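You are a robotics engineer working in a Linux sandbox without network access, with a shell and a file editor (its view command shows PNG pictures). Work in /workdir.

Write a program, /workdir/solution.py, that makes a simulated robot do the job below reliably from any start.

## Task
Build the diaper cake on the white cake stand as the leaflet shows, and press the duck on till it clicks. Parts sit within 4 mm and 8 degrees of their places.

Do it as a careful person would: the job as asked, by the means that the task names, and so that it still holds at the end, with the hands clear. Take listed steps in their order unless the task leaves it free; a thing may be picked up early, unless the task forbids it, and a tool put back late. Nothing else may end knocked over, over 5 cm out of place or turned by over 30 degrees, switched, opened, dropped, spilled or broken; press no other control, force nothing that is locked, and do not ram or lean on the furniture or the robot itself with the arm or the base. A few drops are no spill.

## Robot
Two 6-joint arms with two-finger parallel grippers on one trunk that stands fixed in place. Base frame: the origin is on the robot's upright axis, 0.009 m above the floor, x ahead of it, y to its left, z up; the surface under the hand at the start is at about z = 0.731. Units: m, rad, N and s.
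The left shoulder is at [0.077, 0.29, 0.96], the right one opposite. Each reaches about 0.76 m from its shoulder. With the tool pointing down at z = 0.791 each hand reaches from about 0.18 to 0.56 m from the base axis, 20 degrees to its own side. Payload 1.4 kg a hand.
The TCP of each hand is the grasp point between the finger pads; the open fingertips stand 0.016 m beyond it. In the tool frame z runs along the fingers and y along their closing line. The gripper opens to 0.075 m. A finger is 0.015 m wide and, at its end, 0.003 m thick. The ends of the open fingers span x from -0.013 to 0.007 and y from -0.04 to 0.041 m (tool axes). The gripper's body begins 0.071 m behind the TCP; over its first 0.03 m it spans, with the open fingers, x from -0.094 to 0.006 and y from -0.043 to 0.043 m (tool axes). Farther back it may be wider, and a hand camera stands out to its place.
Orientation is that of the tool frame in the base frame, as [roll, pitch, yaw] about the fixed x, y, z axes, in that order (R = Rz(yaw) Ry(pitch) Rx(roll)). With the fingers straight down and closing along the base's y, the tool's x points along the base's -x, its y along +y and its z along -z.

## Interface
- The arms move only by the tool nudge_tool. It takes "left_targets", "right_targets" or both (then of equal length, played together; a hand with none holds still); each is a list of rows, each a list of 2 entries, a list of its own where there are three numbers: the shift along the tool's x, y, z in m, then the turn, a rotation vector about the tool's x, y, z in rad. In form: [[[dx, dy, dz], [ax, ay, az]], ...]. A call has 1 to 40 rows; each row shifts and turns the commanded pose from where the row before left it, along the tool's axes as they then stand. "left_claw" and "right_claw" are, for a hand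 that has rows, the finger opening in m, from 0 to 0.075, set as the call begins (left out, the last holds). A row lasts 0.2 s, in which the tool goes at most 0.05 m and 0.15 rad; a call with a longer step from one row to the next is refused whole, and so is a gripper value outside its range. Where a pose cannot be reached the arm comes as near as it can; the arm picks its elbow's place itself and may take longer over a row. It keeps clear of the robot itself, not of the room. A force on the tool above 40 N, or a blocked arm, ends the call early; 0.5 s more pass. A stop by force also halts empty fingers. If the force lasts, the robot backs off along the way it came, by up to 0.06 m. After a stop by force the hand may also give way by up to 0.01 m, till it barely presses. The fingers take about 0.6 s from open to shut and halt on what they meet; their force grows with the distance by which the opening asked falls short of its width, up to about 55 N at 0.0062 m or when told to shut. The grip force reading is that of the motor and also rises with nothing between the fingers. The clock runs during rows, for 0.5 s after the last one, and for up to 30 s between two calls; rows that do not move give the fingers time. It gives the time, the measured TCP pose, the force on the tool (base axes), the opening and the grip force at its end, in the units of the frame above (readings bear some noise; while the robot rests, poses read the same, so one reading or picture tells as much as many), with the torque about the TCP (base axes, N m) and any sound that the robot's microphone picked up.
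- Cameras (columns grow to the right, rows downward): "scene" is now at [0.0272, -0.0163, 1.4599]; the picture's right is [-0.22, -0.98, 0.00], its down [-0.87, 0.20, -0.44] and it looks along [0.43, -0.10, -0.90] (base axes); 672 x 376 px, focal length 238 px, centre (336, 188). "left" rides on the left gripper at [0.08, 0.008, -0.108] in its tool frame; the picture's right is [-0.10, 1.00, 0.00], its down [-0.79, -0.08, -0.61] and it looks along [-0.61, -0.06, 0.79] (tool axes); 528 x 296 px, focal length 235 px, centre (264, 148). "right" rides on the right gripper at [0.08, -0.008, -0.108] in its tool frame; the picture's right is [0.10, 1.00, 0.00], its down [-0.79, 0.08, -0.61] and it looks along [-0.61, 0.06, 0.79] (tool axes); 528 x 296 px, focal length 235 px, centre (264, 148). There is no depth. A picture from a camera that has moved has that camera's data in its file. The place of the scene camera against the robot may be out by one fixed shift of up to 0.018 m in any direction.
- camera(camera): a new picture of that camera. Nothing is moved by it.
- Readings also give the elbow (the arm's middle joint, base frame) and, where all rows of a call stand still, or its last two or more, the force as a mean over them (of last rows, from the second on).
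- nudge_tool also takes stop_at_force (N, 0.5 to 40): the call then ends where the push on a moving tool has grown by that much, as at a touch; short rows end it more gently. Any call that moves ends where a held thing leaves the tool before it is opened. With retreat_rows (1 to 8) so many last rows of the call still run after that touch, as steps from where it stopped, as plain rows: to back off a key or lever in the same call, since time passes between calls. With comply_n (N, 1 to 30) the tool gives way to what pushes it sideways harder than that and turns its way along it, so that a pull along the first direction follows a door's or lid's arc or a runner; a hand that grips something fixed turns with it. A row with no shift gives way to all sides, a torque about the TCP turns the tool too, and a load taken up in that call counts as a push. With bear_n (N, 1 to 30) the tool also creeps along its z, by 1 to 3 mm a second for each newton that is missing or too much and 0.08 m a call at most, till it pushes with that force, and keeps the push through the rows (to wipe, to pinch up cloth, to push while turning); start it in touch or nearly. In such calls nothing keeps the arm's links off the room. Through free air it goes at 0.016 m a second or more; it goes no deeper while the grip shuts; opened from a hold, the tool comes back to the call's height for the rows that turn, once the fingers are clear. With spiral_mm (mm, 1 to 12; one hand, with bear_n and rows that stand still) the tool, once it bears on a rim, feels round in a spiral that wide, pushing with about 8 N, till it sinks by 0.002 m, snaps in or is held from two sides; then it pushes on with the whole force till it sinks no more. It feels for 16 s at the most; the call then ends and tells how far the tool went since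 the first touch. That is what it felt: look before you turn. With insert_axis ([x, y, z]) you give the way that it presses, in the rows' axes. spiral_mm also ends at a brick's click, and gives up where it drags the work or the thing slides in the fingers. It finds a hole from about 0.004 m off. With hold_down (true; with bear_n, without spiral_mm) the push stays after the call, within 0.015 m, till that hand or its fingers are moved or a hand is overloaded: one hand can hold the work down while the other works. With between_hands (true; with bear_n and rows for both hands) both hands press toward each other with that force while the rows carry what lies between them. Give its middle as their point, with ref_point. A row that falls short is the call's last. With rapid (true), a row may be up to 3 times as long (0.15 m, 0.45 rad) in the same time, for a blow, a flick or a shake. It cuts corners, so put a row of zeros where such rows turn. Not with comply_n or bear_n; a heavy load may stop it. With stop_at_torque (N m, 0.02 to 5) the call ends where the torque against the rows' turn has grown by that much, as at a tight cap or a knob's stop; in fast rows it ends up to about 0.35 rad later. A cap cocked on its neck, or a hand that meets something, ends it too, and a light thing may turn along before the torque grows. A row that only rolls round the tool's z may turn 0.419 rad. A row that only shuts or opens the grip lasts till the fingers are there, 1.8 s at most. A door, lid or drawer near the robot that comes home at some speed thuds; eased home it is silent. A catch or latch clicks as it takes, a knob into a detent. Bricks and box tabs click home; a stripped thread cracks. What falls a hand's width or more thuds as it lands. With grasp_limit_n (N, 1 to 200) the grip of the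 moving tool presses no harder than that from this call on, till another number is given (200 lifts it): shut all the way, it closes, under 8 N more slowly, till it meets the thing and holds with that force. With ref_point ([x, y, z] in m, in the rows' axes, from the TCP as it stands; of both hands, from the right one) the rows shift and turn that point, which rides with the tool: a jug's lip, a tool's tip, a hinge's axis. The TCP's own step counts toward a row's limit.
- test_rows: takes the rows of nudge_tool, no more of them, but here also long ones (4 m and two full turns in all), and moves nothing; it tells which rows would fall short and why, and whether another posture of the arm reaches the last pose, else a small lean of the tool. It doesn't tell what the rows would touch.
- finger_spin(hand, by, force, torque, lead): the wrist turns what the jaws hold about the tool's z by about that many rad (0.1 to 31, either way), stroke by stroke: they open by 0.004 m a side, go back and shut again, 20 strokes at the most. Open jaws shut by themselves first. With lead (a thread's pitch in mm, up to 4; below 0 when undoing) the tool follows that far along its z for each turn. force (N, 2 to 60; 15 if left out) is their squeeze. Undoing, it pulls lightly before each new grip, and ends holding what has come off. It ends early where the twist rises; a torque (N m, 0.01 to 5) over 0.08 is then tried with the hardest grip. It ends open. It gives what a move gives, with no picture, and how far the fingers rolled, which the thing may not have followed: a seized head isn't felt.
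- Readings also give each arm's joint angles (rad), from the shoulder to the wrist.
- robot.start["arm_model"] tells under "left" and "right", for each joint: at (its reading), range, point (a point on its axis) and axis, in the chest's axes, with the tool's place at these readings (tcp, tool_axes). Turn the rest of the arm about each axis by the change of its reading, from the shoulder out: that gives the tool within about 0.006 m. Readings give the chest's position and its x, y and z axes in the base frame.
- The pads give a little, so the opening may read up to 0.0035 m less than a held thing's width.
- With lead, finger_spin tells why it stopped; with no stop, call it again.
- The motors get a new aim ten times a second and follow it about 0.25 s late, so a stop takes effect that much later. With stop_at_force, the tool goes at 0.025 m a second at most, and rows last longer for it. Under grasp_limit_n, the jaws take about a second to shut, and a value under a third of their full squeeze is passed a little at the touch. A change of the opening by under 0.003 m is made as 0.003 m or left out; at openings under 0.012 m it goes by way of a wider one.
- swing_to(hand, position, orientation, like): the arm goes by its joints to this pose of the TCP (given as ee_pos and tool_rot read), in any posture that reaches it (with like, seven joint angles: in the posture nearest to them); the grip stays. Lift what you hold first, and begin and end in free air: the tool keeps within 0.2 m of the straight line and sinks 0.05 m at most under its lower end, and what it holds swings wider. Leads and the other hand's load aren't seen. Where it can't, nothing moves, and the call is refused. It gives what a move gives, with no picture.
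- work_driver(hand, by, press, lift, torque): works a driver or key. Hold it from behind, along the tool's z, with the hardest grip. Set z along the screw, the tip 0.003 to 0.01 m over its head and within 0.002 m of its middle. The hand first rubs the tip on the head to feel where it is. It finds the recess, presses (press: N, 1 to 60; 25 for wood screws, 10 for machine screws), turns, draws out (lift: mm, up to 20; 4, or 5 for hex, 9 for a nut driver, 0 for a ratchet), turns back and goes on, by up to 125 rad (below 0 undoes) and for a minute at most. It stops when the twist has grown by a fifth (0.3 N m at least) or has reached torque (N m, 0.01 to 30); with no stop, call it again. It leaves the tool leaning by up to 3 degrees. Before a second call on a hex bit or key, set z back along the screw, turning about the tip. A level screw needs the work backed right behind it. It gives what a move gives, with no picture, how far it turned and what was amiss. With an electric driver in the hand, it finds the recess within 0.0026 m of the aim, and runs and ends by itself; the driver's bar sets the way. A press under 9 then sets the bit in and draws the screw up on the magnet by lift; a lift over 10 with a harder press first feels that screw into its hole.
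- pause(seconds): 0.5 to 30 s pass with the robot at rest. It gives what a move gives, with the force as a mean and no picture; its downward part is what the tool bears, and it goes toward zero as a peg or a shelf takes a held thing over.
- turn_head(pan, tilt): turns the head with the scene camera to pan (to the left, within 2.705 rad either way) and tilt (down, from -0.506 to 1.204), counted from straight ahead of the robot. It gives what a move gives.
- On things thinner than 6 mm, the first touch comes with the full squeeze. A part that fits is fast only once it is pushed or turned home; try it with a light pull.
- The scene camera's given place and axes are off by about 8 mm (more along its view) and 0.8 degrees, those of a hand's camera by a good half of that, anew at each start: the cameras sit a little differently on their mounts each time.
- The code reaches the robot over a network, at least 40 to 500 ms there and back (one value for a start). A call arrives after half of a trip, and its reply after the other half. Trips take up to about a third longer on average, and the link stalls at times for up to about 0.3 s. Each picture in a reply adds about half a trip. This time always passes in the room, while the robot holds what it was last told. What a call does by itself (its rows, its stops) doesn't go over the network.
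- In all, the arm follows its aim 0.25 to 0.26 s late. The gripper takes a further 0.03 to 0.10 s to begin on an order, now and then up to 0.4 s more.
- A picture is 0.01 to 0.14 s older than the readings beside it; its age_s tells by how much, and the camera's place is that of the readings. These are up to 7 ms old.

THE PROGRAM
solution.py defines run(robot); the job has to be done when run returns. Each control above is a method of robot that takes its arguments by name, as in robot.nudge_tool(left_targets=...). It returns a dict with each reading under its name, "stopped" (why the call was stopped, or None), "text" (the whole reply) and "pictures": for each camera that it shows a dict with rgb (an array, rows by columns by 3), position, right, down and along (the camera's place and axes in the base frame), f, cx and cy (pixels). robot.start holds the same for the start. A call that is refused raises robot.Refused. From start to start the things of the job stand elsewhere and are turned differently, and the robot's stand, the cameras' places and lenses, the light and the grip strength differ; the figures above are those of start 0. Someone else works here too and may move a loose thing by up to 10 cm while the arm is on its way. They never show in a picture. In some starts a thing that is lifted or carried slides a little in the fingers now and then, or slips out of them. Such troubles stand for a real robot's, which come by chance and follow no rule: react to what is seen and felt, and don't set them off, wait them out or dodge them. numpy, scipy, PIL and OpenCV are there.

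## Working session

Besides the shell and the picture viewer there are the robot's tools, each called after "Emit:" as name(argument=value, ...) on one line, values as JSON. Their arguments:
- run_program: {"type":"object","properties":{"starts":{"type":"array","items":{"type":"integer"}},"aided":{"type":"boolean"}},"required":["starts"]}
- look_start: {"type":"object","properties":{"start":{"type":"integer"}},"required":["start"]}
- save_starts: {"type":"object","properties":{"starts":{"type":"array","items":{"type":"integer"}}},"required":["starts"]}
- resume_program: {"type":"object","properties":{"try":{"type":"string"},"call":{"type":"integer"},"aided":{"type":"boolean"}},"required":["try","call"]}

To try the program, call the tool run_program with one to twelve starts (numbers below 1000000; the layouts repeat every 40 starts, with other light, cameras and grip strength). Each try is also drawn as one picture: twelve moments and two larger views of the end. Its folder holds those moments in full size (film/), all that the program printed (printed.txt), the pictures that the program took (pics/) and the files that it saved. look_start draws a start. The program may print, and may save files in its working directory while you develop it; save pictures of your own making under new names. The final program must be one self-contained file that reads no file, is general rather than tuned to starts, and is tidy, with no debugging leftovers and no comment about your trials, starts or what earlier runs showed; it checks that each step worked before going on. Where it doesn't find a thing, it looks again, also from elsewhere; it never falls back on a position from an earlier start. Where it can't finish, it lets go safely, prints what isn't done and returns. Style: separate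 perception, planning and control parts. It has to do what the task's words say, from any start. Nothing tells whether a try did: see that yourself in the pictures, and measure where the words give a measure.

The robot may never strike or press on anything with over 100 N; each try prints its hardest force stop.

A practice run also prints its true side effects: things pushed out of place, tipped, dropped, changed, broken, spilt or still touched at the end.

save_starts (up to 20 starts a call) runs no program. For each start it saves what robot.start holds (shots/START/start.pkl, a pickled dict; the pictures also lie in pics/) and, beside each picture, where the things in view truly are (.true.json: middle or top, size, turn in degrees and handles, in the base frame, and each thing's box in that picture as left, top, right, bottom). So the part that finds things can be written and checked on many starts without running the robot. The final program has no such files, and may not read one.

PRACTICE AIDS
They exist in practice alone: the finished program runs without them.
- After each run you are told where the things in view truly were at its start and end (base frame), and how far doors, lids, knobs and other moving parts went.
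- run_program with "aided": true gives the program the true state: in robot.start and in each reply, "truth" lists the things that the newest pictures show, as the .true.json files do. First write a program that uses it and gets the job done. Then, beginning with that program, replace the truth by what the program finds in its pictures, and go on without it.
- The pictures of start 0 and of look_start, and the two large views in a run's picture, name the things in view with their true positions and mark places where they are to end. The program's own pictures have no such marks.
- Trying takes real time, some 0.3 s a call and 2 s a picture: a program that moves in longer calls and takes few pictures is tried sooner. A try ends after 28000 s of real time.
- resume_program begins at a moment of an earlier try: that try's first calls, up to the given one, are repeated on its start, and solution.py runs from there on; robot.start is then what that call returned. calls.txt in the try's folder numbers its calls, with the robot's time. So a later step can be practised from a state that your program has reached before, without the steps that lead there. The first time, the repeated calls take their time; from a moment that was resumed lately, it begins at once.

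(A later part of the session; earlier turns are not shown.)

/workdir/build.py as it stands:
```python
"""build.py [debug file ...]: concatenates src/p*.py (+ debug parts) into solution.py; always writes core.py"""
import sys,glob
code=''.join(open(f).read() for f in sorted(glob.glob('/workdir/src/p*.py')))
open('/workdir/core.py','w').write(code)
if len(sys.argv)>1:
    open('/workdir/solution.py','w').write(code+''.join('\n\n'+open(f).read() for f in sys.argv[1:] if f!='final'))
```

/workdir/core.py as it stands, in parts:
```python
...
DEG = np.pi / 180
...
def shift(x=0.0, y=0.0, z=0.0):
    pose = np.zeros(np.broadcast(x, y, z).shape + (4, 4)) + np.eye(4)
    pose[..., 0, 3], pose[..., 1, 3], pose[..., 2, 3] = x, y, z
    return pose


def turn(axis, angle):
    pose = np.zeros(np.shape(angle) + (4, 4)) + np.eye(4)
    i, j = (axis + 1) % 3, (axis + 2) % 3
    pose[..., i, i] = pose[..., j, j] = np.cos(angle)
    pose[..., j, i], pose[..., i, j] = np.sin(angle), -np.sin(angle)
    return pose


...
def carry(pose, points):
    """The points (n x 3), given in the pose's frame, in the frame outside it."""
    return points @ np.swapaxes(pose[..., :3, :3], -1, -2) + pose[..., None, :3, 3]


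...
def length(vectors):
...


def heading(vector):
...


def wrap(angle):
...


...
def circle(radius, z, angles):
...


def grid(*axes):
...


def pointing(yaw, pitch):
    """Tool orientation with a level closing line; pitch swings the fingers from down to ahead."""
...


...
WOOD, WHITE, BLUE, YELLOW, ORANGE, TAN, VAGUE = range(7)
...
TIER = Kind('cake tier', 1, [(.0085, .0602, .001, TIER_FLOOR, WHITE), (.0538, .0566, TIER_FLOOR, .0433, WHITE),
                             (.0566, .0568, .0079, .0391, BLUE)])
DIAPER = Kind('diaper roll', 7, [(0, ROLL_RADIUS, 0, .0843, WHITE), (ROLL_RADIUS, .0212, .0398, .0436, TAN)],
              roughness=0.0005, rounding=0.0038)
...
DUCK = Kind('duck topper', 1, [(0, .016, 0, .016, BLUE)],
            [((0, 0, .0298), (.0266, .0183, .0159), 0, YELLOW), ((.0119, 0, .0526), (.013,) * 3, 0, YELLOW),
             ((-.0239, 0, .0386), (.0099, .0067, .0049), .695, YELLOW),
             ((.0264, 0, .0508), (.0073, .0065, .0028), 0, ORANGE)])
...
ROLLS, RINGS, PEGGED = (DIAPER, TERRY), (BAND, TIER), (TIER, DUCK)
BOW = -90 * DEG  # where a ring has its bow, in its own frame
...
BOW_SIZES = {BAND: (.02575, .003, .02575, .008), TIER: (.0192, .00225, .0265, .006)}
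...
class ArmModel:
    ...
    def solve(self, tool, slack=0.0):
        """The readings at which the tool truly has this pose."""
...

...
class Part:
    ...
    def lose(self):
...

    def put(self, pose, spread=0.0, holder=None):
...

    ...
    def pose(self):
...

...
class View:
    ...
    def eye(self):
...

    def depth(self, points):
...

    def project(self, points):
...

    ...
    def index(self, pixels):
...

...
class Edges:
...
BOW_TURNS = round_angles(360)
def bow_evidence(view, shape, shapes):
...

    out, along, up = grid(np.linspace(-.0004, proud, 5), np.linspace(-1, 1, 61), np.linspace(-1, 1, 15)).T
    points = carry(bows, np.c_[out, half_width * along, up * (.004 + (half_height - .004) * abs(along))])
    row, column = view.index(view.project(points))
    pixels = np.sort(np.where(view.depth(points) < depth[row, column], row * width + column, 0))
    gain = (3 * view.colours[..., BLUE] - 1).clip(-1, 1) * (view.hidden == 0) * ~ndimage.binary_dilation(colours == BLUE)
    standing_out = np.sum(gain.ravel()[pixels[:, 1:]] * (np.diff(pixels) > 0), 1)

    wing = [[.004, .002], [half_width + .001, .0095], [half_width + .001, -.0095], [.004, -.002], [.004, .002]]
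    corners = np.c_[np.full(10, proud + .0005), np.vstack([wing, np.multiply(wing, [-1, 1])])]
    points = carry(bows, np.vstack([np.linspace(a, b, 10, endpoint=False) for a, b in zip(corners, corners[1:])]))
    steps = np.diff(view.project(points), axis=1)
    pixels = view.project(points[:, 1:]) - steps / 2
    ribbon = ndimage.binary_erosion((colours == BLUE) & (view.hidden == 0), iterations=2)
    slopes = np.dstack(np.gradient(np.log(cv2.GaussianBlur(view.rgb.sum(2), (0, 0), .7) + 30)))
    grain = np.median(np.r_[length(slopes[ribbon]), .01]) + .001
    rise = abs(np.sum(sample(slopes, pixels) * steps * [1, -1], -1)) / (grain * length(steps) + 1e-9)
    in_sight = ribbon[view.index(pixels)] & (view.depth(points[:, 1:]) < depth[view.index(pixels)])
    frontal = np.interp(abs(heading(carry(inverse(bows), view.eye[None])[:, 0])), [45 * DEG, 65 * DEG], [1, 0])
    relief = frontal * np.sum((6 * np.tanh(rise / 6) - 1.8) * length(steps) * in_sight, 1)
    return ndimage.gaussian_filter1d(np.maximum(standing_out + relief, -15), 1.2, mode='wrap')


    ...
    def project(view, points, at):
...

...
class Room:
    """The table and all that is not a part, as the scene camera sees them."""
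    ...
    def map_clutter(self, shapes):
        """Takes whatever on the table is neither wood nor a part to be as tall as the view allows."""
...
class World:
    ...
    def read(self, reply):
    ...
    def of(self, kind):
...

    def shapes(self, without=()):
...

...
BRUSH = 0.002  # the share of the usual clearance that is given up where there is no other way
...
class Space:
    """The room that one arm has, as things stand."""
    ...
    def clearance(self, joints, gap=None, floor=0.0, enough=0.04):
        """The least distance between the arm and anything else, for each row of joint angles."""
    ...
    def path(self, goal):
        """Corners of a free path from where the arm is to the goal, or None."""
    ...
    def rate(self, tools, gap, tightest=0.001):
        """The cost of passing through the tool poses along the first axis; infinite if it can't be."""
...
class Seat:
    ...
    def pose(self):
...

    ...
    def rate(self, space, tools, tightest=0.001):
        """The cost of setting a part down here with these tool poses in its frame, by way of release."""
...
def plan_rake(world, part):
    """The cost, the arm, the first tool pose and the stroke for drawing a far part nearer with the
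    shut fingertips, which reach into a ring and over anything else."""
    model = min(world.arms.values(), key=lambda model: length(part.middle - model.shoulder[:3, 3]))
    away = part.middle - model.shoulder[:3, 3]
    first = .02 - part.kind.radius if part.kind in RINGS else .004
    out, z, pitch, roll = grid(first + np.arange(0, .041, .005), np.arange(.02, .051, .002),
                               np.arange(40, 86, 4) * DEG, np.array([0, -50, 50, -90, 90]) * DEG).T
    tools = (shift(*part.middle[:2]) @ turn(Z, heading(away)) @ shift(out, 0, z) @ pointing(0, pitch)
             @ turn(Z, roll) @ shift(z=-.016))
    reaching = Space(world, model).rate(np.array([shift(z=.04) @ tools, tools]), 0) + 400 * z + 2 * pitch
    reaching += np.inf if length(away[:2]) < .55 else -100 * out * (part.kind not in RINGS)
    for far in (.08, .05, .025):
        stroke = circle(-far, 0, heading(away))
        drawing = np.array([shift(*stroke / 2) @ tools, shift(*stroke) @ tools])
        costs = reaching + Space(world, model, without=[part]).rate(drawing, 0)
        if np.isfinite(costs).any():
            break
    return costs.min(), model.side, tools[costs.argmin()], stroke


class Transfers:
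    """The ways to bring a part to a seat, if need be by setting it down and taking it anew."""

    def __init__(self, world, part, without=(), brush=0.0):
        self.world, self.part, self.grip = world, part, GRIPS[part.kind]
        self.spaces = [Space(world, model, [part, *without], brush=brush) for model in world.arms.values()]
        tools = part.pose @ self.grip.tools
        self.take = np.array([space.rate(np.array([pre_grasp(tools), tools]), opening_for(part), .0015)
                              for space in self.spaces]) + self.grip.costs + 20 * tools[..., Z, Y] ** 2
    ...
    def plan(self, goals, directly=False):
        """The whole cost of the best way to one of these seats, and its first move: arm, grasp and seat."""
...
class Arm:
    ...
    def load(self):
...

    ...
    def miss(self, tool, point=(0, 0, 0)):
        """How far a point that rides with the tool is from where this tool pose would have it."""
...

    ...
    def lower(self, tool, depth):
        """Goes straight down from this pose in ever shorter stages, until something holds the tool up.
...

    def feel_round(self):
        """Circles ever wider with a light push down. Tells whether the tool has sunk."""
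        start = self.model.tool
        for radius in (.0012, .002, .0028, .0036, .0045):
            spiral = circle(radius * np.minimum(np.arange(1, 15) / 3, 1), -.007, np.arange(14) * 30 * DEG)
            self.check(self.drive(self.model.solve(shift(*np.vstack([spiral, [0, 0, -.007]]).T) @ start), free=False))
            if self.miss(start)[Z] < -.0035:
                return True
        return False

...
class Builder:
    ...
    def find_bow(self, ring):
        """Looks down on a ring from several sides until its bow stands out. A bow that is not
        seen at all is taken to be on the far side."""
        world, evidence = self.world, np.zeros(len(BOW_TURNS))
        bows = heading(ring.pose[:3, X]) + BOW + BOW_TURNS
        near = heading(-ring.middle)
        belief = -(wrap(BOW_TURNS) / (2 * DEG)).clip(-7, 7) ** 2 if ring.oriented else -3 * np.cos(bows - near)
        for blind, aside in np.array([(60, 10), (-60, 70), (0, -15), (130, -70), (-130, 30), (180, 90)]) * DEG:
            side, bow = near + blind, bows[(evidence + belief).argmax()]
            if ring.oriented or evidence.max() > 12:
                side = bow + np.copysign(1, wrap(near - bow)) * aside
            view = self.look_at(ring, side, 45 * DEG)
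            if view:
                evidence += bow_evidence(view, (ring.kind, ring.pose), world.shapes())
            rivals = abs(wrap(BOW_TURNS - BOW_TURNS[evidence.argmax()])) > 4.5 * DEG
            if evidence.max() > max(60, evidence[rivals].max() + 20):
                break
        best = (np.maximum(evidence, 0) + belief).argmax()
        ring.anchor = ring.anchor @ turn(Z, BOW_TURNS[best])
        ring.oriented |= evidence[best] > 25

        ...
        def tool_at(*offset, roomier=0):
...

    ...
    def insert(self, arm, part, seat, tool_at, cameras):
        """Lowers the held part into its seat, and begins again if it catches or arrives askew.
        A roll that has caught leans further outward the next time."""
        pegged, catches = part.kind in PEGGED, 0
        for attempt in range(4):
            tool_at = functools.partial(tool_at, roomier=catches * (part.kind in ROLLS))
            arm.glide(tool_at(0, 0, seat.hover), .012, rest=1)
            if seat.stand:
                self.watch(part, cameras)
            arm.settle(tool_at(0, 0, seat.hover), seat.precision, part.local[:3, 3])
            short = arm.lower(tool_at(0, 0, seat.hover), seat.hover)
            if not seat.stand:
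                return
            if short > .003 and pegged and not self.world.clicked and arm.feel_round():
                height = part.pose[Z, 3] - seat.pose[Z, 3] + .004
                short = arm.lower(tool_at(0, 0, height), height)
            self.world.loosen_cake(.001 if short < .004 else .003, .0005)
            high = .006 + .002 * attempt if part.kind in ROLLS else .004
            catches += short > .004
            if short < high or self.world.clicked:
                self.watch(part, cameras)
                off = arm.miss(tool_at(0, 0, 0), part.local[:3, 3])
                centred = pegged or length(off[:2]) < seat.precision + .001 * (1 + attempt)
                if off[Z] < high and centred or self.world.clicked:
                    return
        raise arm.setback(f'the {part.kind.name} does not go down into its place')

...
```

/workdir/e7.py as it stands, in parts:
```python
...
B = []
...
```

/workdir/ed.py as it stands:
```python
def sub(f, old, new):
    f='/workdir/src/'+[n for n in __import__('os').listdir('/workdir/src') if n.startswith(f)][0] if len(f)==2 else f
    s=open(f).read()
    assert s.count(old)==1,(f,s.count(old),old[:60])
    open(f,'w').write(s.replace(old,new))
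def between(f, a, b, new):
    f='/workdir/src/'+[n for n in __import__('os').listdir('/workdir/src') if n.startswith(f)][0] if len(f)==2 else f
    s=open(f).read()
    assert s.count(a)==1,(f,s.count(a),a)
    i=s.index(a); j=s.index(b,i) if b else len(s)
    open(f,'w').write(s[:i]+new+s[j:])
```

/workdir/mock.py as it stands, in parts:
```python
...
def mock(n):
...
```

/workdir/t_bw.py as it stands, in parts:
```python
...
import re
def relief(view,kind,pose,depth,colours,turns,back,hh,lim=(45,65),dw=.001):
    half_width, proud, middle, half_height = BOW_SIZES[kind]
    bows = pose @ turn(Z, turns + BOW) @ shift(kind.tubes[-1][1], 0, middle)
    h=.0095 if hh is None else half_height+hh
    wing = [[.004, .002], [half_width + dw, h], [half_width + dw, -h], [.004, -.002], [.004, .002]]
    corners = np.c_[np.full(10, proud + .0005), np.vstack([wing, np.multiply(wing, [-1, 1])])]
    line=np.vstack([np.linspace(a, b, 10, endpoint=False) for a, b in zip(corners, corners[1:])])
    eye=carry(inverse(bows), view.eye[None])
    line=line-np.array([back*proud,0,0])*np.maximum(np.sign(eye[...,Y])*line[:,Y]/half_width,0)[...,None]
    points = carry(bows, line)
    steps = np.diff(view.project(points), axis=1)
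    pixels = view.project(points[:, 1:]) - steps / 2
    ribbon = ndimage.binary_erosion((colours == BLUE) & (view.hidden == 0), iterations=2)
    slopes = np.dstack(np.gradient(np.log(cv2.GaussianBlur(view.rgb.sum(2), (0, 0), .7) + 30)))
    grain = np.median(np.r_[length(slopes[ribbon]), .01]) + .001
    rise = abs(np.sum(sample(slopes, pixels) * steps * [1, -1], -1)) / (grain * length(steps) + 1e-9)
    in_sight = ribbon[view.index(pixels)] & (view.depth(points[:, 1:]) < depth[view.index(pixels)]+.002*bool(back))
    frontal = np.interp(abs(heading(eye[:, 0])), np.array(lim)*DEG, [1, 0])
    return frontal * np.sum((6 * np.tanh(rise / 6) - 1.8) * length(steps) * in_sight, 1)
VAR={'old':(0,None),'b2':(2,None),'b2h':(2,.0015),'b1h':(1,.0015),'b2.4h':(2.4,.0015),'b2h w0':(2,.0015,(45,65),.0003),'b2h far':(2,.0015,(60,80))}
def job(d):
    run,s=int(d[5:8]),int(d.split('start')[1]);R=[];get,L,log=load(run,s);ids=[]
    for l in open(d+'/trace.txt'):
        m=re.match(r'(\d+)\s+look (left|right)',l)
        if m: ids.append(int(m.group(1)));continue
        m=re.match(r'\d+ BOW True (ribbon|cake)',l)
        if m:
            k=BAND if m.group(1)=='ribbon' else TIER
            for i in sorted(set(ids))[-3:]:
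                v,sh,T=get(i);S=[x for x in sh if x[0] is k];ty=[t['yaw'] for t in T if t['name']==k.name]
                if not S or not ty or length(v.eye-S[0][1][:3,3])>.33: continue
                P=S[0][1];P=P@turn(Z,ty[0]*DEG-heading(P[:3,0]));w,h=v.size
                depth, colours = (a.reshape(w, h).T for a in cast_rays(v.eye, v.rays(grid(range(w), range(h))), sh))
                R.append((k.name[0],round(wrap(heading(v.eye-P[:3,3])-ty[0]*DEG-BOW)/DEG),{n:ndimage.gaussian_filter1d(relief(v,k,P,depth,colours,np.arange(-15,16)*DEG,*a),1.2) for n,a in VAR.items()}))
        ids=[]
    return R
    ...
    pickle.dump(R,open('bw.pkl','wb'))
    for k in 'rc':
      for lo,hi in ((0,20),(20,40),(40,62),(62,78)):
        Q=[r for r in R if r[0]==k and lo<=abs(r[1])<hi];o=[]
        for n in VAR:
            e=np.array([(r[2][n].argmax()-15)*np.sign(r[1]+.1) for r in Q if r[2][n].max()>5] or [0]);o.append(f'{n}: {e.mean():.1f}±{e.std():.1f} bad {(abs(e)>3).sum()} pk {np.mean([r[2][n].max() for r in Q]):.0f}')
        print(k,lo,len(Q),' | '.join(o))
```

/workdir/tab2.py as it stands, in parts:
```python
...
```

```bash
cd /workdir && python - <<'EOF'
s=open('t_bw.py').read()
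s=s.replace("+.002*bool(back))","+back*proud)")
s=s[:s.index("VAR=")]+'''def stand_out(view,kind,pose,depth,colours,turns):
    width, height = view.size
    half_width, proud, middle, half_height = BOW_SIZES[kind]
    bows = pose @ turn(Z, turns + BOW) @ shift(kind.tubes[-1][1], 0, middle)
    out, along, up = grid(np.linspace(-.0004, proud, 5), np.linspace(-1, 1, 61), np.linspace(-1, 1, 15)).T
    points = carry(bows, np.c_[out, half_width * along, up * (.004 + (half_height - .004) * abs(along))])
    row, column = view.index(view.project(points))
    pixels = np.sort(np.where(view.depth(points) < depth[row, column], row * width + column, 0))
    gain = (3 * view.colours[..., BLUE] - 1).clip(-1, 1) * (view.hidden == 0) * ~ndimage.binary_dilation(colours == BLUE)
    return np.sum(gain.ravel()[pixels[:, 1:]] * (np.diff(pixels) > 0), 1)
VAR={'old':(0,None)}
VAR.update({f'b{b} h{h} w{w} L{L[0]}':(b,h*1e-3,L,w*1e-3) for b in (0,1,2) for h in (.8,1.5) for w in (.3,1) for L in ((60,80),(80,100))})
'''+s[s.index("def job"):s.index("    for k in 'rc':")]
s=s.replace("ndimage.gaussian_filter1d(relief(","ndimage.gaussian_filter1d(so+relief(").replace("                R.append((k.name[0]","                so=stand_out(v,k,P,depth,colours,np.arange(-15,16)*DEG)\n                R.append((k.name[0]")
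s+='''    for n in VAR:
      o=[]
      for k in 'rc':
        for lo,hi in ((0,20),(20,40),(40,62),(62,78)):
            Q=[r for r in R if r[0]==k and lo<=abs(r[1])<hi]
            e=np.array([(r[2][n].argmax()-15)*np.sign(r[1]+.1) for r in Q if r[2][n].max()>5] or [0]);o.append(f'{e.mean():4.1f}±{e.std():.1f} {(abs(e)>3).sum():2d} {np.mean([r[2][n].max() for r in Q]):3.0f}')
      print(f'{n:17s}','|'.join(o))
'''
open('t_bw.py','w').write(s)
EOF
time python t_bw.py
```

```text
old                0.0±0.6  0  50| 0.7±0.8  0  95| 0.5±0.9  0  96| 0.2±0.9  0  93| 0.3±0.9  0  49| 0.9±1.3  1  86| 1.5±3.1  6  74|-0.6±2.2  3  64
b0 h0.8 w0.3 L60   0.0±0.7  0  49| 0.3±0.7  0 103| 1.0±1.4  2 119| 0.4±1.9  1  93| 0.1±0.9  0  49|-0.2±1.4  1  82| 0.9±3.4  5 104| 1.2±4.8  8  66
b0 h0.8 w0.3 L80   0.0±0.7  0  49| 0.3±0.7  0 103| 1.0±1.4  2 128| 0.8±2.5  3  95| 0.1±0.9  0  49|-0.2±1.4  1  82| 0.6±3.0  4 112| 2.0±5.1 14  72
b0 h0.8 w1 L60     0.0±0.8  0  46| 0.2±0.7  0 103| 0.9±1.3  1 120| 0.4±1.9  1  93| 0.1±0.9  0  52|-0.2±1.3  0  85| 0.5±3.0  3 105| 1.2±4.7  8  66
b0 h0.8 w1 L80     0.0±0.8  0  46| 0.2±0.7  0 103| 0.8±1.3  1 129| 0.8±2.5  3  95| 0.1±0.9  0  52|-0.2±1.3  0  85| 0.0±2.1  3 114| 2.0±5.0 14  72
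b0 h1.5 w0.3 L60   0.0±0.7  0  53| 0.6±0.7  0 107| 1.0±1.3  1 121| 0.4±1.9  1  93| 0.1±1.0  0  49| 0.0±1.5  1  85| 1.2±3.5  6 108| 1.2±4.8  8  66
b0 h1.5 w0.3 L80   0.0±0.7  0  53| 0.6±0.7  0 107| 0.9±1.3  1 130| 0.8±2.5  4  95| 0.1±1.0  0  49| 0.0±1.5  1  85| 0.2±2.2  4 116| 1.8±4.8 14  72
b0 h1.5 w1 L60     0.0±0.6  0  50| 0.5±0.7  0 108| 0.9±1.3  1 122| 0.4±1.9  1  93| 0.1±0.9  0  53| 0.1±1.4  1  88| 1.4±3.9  6 109| 1.2±4.7  8  66
b0 h1.5 w1 L80     0.0±0.6  0  50| 0.5±0.7  0 108| 1.0±1.3  1 131| 0.8±2.5  3  95| 0.1±0.9  0  53| 0.1±1.4  1  88| 0.1±1.6  2 118| 1.9±4.8 14  72
b1 h0.8 w0.3 L60   0.0±0.7  0  26| 0.2±0.8  0  80| 0.6±1.3  1 116| 0.4±1.5  1  93| 0.1±1.2  0  40|-0.1±2.2  4  67| 1.4±3.4  7 110| 0.9±4.0  8  66
b1 h0.8 w0.3 L80   0.0±0.7  0  26| 0.2±0.8  0  80| 0.3±1.0  0 131| 0.6±1.5  1  98| 0.1±1.2  0  40|-0.1±2.2  4  67|-0.1±2.4  2 123| 1.8±4.2 11  78
b1 h0.8 w1 L60    -0.1±0.7  0  22|-0.1±1.0  0  76| 0.4±1.3  1 115| 0.4±1.5  1  93| 0.2±1.1  0  40|-0.2±2.1  4  67| 1.2±3.4  9 110| 0.9±3.9  8  65
b1 h0.8 w1 L80    -0.1±0.7  0  22|-0.1±1.0  0  76| 0.2±1.1  0 129| 0.5±1.5  1  99| 0.2±1.1  0  40|-0.2±2.1  4  67|-0.5±2.2  4 123| 1.7±4.0 12  78
b1 h1.5 w0.3 L60   0.0±0.7  0  38| 0.0±0.9  0  93| 0.6±1.3  1 119| 0.4±1.5  1  93|-0.1±1.1  0  47| 0.0±2.0  3  76| 1.2±3.3  7 116| 0.9±3.9  8  66
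b1 h1.5 w0.3 L80   0.0±0.7  0  38| 0.0±0.9  0  93| 0.3±1.0  0 137| 0.4±1.0  0  99|-0.1±1.1  0  47| 0.0±2.0  3  76| 0.1±2.2  1 130| 2.0±4.4 12  79
b1 h1.5 w1 L60    -0.1±0.7  0  34|-0.2±1.0  0  91| 0.4±1.3  1 118| 0.4±1.5  1  93| 0.0±1.0  0  48|-0.2±1.9  3  77| 1.1±3.3  7 116| 0.9±3.9  8  66
b1 h1.5 w1 L80    -0.1±0.7  0  34|-0.2±1.0  0  91| 0.1±1.0  0 135| 0.6±1.6  2  99| 0.0±1.0  0  48|-0.2±1.9  3  77|-0.3±2.2  3 131| 1.8±4.2 12  79
b2 h0.8 w0.3 L60   0.3±0.9  0  38| 0.3±0.8  0  87| 1.0±1.1  0 122| 0.2±0.9  0  93| 0.3±1.1  0  49| 0.1±1.0  1  82| 0.7±2.5  8 119| 0.1±3.4  7  65
b2 h0.8 w0.3 L80   0.3±0.9  0  38| 0.3±0.8  0  87| 0.3±1.4  0 141| 0.8±1.1  0 109| 0.3±1.1  0  49| 0.1±1.0  1  82|-0.9±1.8  4 137| 1.4±3.1 16  87
b2 h0.8 w1 L60     0.3±1.0  0  34| 0.1±1.0  0  85| 0.8±1.1  0 122| 0.2±0.9  0  93| 0.1±1.0  0  52|-0.4±1.1  1  84| 0.4±2.4  4 119| 0.1±3.2  8  65
b2 h0.8 w1 L80     0.3±1.0  0  34| 0.1±1.0  0  85| 0.2±1.4  0 141| 0.8±1.1  0 109| 0.1±1.0  0  52|-0.4±1.1  1  84|-1.3±1.9  4 138| 1.5±2.9 16  87
b2 h1.5 w0.3 L60   0.2±0.9  0  33| 0.5±0.9  0  83| 1.1±1.1  0 120| 0.3±1.2  1  93| 0.1±1.0  0  47| 0.1±1.1  1  81| 0.7±2.6  9 121| 0.2±3.3  8  65
b2 h1.5 w0.3 L80   0.2±0.9  0  33| 0.5±0.9  0  83| 0.6±1.5  0 139| 0.9±1.2  1 109| 0.1±1.0  0  47| 0.1±1.1  1  81|-0.9±1.7  4 138| 1.7±3.1 18  87
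b2 h1.5 w1 L60     0.3±1.0  0  30| 0.4±1.0  0  82| 1.0±1.2  0 120| 0.2±0.9  0  93| 0.0±1.0  0  50|-0.3±1.1  1  82| 0.6±2.6  5 121| 0.1±3.2  8  65
b2 h1.5 w1 L80     0.3±1.0  0  30| 0.4±1.0  0  82| 0.4±1.4  0 139| 0.8±1.2  1 109| 0.0±1.0  0  50|-0.3±1.1  1  82|-1.2±2.0  4 139| 1.4±3.0 17  87
real	0m56.492s
user	1m48.458s
sys	0m2.980s
```

```bash
cd /workdir && python - <<'EOF'
s=open('t_bw.py').read()
s=s.replace("dw=.001):","dw=.001,fl=None):")
s=s.replace("    return frontal * np.sum((6 * np.tanh(rise / 6) - 1.8) * length(steps) * in_sight, 1)","""    R=frontal * np.sum((6 * np.tanh(rise / 6) - 1.8) * length(steps) * in_sight, 1)
    return R if fl is None else R*np.interp(abs(heading(eye[R.argmax(), 0]))/DEG,fl,[1,0])""")
a=s.index("VAR.update");b=s.index("def job")
s=s[:a]+"VAR.update({f'b{b} fl{f}':(b,1.5e-3,(80,100),1e-3,f) for b in (0,2) for f in ((35,50),(40,55),(45,60),(50,60))})\nVAR['oldh']=(0,.0015)\nVAR['long']=(0,.0015,(0,70))\n"+s[b:]
open('t_bw.py','w').write(s)
EOF
time python t_bw.py
```

```text
old                0.0±0.6  0  50| 0.7±0.8  0  95| 0.5±0.9  0  96| 0.2±0.9  0  93| 0.3±0.9  0  49| 0.9±1.3  1  86| 1.5±3.1  6  74|-0.6±2.2  3  64
b0 fl(35, 50)      0.0±0.6  0  50| 0.6±0.6  0  53| 0.4±0.9  0  89| 0.2±0.9  0  93| 0.1±0.9  0  53|-0.3±1.3  0  56|-1.4±2.2  5  56|-0.6±2.2  3  64
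b0 fl(40, 55)      0.0±0.6  0  50| 0.6±0.6  0  72| 0.3±0.8  0  89| 0.2±0.9  0  93| 0.1±0.9  0  53|-0.1±1.3  0  68|-1.2±2.2  5  56|-0.6±2.2  3  64
b0 fl(45, 60)      0.0±0.6  0  50| 0.4±0.7  0  92| 0.3±0.8  0  92| 0.2±0.9  0  93| 0.1±0.9  0  53| 0.0±1.3  1  80|-1.0±1.8  3  63|-0.6±2.2  3  64
b0 fl(50, 60)      0.0±0.6  0  50| 0.5±0.7  0 104| 0.3±0.8  0  94| 0.2±0.9  0  93| 0.1±0.9  0  53| 0.1±1.4  1  86|-0.8±1.7  3  67|-0.6±2.2  3  64
b2 fl(35, 50)      0.3±1.0  0  30| 0.6±0.7  0  41| 0.4±0.9  0  89| 0.2±0.9  0  93| 0.0±1.0  0  50|-0.6±1.4  1  50|-1.4±2.2  5  56|-0.6±2.2  3  64
b2 fl(40, 55)      0.3±1.0  0  30| 0.5±0.8  0  49| 0.4±0.9  0  89| 0.2±0.9  0  93| 0.0±1.0  0  50|-0.4±1.2  1  60|-1.3±2.2  5  56|-0.6±2.2  3  64
b2 fl(45, 60)      0.3±1.0  0  30| 0.6±0.8  0  62| 0.4±0.9  0  89| 0.2±0.9  0  93| 0.0±1.0  0  50|-0.3±1.1  1  71|-1.2±2.0  3  62|-0.6±2.2  3  64
b2 fl(50, 60)      0.3±1.0  0  30| 0.5±1.0  0  70| 0.4±0.9  0  90| 0.2±0.9  0  93| 0.0±1.0  0  50|-0.3±1.1  1  77|-1.1±2.1  3  65|-0.6±2.2  3  64
oldh               0.0±0.6  0  50| 0.7±0.8  0  95| 0.5±0.9  0  96| 0.2±0.9  0  93| 0.1±0.9  0  53| 0.4±1.5  1  80| 1.1±3.0  6  70|-0.6±2.2  3  64
long               0.0±0.6  0  41| 0.6±0.7  0  59| 0.3±0.8  0  93| 0.2±0.9  0  93| 0.1±0.9  0  47|-0.1±1.3  1  46|-0.5±1.5  1  62|-0.6±2.2  3  64
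real	0m48.255s
user	1m31.995s
sys	0m3.127s
```

```bash
cd /workdir && python - <<'EOF'
import sys; sys.path.insert(0,'/workdir')
from ed import *
sub('p1','''    wing = [[.004, .002], [half_width + .001, .0095], [half_width + .001, -.0095], [.004, -.002], [.004, .002]]
''','''    knot, tip = np.array([.004, .002]), np.array([half_width + .001, half_height + .0015])
    wing = [knot, tip, tip * [1, -1], knot * [1, -1], knot]
''')
sub('p1','[45 * DEG, 65 * DEG], [1, 0])','[10 * DEG, 72 * DEG], [1, 0])')
sub('p5','-(wrap(BOW_TURNS) / (2 * DEG))','-(wrap(BOW_TURNS) / (1.5 * DEG))')
sub('p5','''            if short > .003 and pegged and not self.world.clicked and arm.feel_round():
                height = part.pose[Z, 3] - seat.pose[Z, 3] + .004
                short = arm.lower(tool_at(0, 0, height), height)
''','''            if short > .003 and pegged and not self.world.clicked:
                sunk = arm.feel_round(min(short - .002, .0035))
                height = part.pose[Z, 3] - seat.pose[Z, 3] + .004
                short = arm.lower(tool_at(0, 0, height), height) if sunk else short
''')
sub('p4','''    def feel_round(self):
        """Circles ever wider with a light push down. Tells whether the tool has sunk."""''','''    def feel_round(self, depth):
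        """Circles ever wider with a light push down. Tells whether the tool has sunk that far."""''')
sub('p4','if self.miss(start)[Z] < -.0035:','if self.miss(start)[Z] < -depth:')
between('p3','    first = .02 - part.kind.radius if','class Transfers:','''    first, highest = (.02 - part.kind.radius, .035) if part.kind in RINGS else (.004, .051)
    out, z, pitch, roll = grid(first + np.arange(0, .041, .005), np.arange(.02, highest, .002),
                               np.arange(40, 86, 4) * DEG, np.array([0, -50, 50, -90, 90]) * DEG).T
    tools = (shift(*part.middle[:2]) @ turn(Z, heading(away)) @ shift(out, 0, z) @ pointing(0, pitch)
             @ turn(Z, roll) @ shift(z=-.016))
    reaching = Space(world, model).rate(np.array([shift(z=.04) @ tools, tools]), 0) + 400 * z + 2 * pitch
    reaching += np.inf if length(away[:2]) < .55 else -100 * out * (part.kind not in RINGS)
    by_cake, plans = Space(world, model, without=set(world.parts) - set(world.cake)), []
    for far, extra in ((.08, 0), (.05, 3), (.025, 8)):
        stroke = circle(-far, 0, heading(away))
        drawing = np.array([shift(*stroke / 2) @ tools, shift(*stroke) @ tools])
        costs = reaching + Space(world, model, without=[part]).rate(drawing, 0) + extra
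        for i in np.argsort(costs)[:200]:
            clear = by_cake.clearance(model.solve(drawing[:, i]), 0, floor=-1).min()
            plans.append((costs[i] + 30 * np.exp(-max(clear, 0) / .008), model.side, tools[i], stroke))
    return min(plans, key=lambda plan: plan[0])


''')
EOF
python build.py; cat > t_r2.py <<'EOF'
from mock import *
for run,n,i,k in ((24,54,438,TIER),(24,61,630,DUCK),(24,42,None,DIAPER)):
    from ov import load
    get,L,log=load(run,n)
    if i is None: i=max(j for j in L if j<343 and L[j][0]=='scene')
    v,sh,T=get(i);w=mock(n%40)
    for p in w.parts: p.lose()
    for kk,P in sh:
        p=[q for q in w.missing if q.kind is kk][0]
        if kk is DIAPER and P[2,2]<.9: P=shift(.703,.003)
        p.put(P)
        if p is not w.stand and length(P[:2,3]-sh[0][1][:2,3])<.07: p.seat=1
    w.room=Room(v);w.room.map_clutter(w.shapes())
    p=max([p for p in w.of(k) if not p.seat],key=lambda p:p.middle[0]);t=time.time()
    c,side,tool,stroke=plan_rake(w,p)
    print(n,p.middle,c,side,w.arms[side].solve(tool),(tool@[0,0,.016,1])[:3]*1e3,stroke,time.time()-t,[Transfers(w,p,brush=b).take.min() for b in (0,BRUSH)])
EOF
python t_r2.py
```

```text
54 [0.72 0.07 0.02] 28.01726056486818 left [-0.26  1.34  0.69  0.41  0.05 -1.51] [706.74  71.39  28.  ] [-0.05  0.02  0.  ] 2.2782039642333984 [np.float64(5.963571110126719), np.float64(4.797721585290969)]Traceback (most recent call last):
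  File "/workdir/t_r2.py", line 14, in <module>
    p=max([p for p in w.of(k) if not p.seat],key=lambda p:p.middle[0]);t=time.time()
ValueError: max() iterable argument is empty
```

```bash
cd /workdir && python - <<'EOF'
s=open('t_r2.py').read()
s=s.replace("((24,54,438,TIER),(24,61,630,DUCK),(24,42,None,DIAPER))","((24,54,(438,428),TIER),(24,61,(630,621),DUCK),(24,42,None,DIAPER))")
s=s.replace("i=max(j for j in L if j<343 and L[j][0]=='scene')","i=(11,28)")
s=s.replace("v,sh,T=get(i);","v,sh0,T=get(i[0]);sh=get(i[1])[1];")
s=s.replace("[Transfers(w,p,brush=b).take.min() for b in (0,BRUSH)]","[(t.min().round(1),np.isfinite(t).sum()) for b in (0,BRUSH) for t in [Transfers(w,p,brush=b).take]]")
open('t_r2.py','w').write(s)
EOF
python t_r2.py
```

```text
54 [0.73 0.06 0.02] 30.16561508446346 left [-0.42  1.37  0.68  0.33 -0.05  1.52] [719.67  65.72  32.  ] [-0.02  0.01  0.  ] 2.2478768825531006 [(np.float64(inf), np.int64(0)), (np.float64(inf), np.int64(0))]
61 [ 0.78 -0.43  0.02] 20.27872469556092 right [-0.11  1.58  0.66 -0.36  0.07 -1.55] [ 802.32 -437.1    40.  ] [-0.08  0.01  0.  ] 1.3603386878967285 [(np.float64(inf), np.int64(0)), (np.float64(inf), np.int64(0))]
42 [0.7  0.   0.04] inf left [-0.43  1.53  0.24  0.67 -0.    0.  ] [706.63   1.32  20.  ] [-0.07  0.03  0.  ] 2.334354877471924 [(np.float64(1.1), np.int64(30)), (np.float64(1.1), np.int64(42))]
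```

```bash
cd /workdir && python build.py dbg.py e7.py && python -c "import solution" && grep -n "bears_out" src/*
```

```text
(no output)
```

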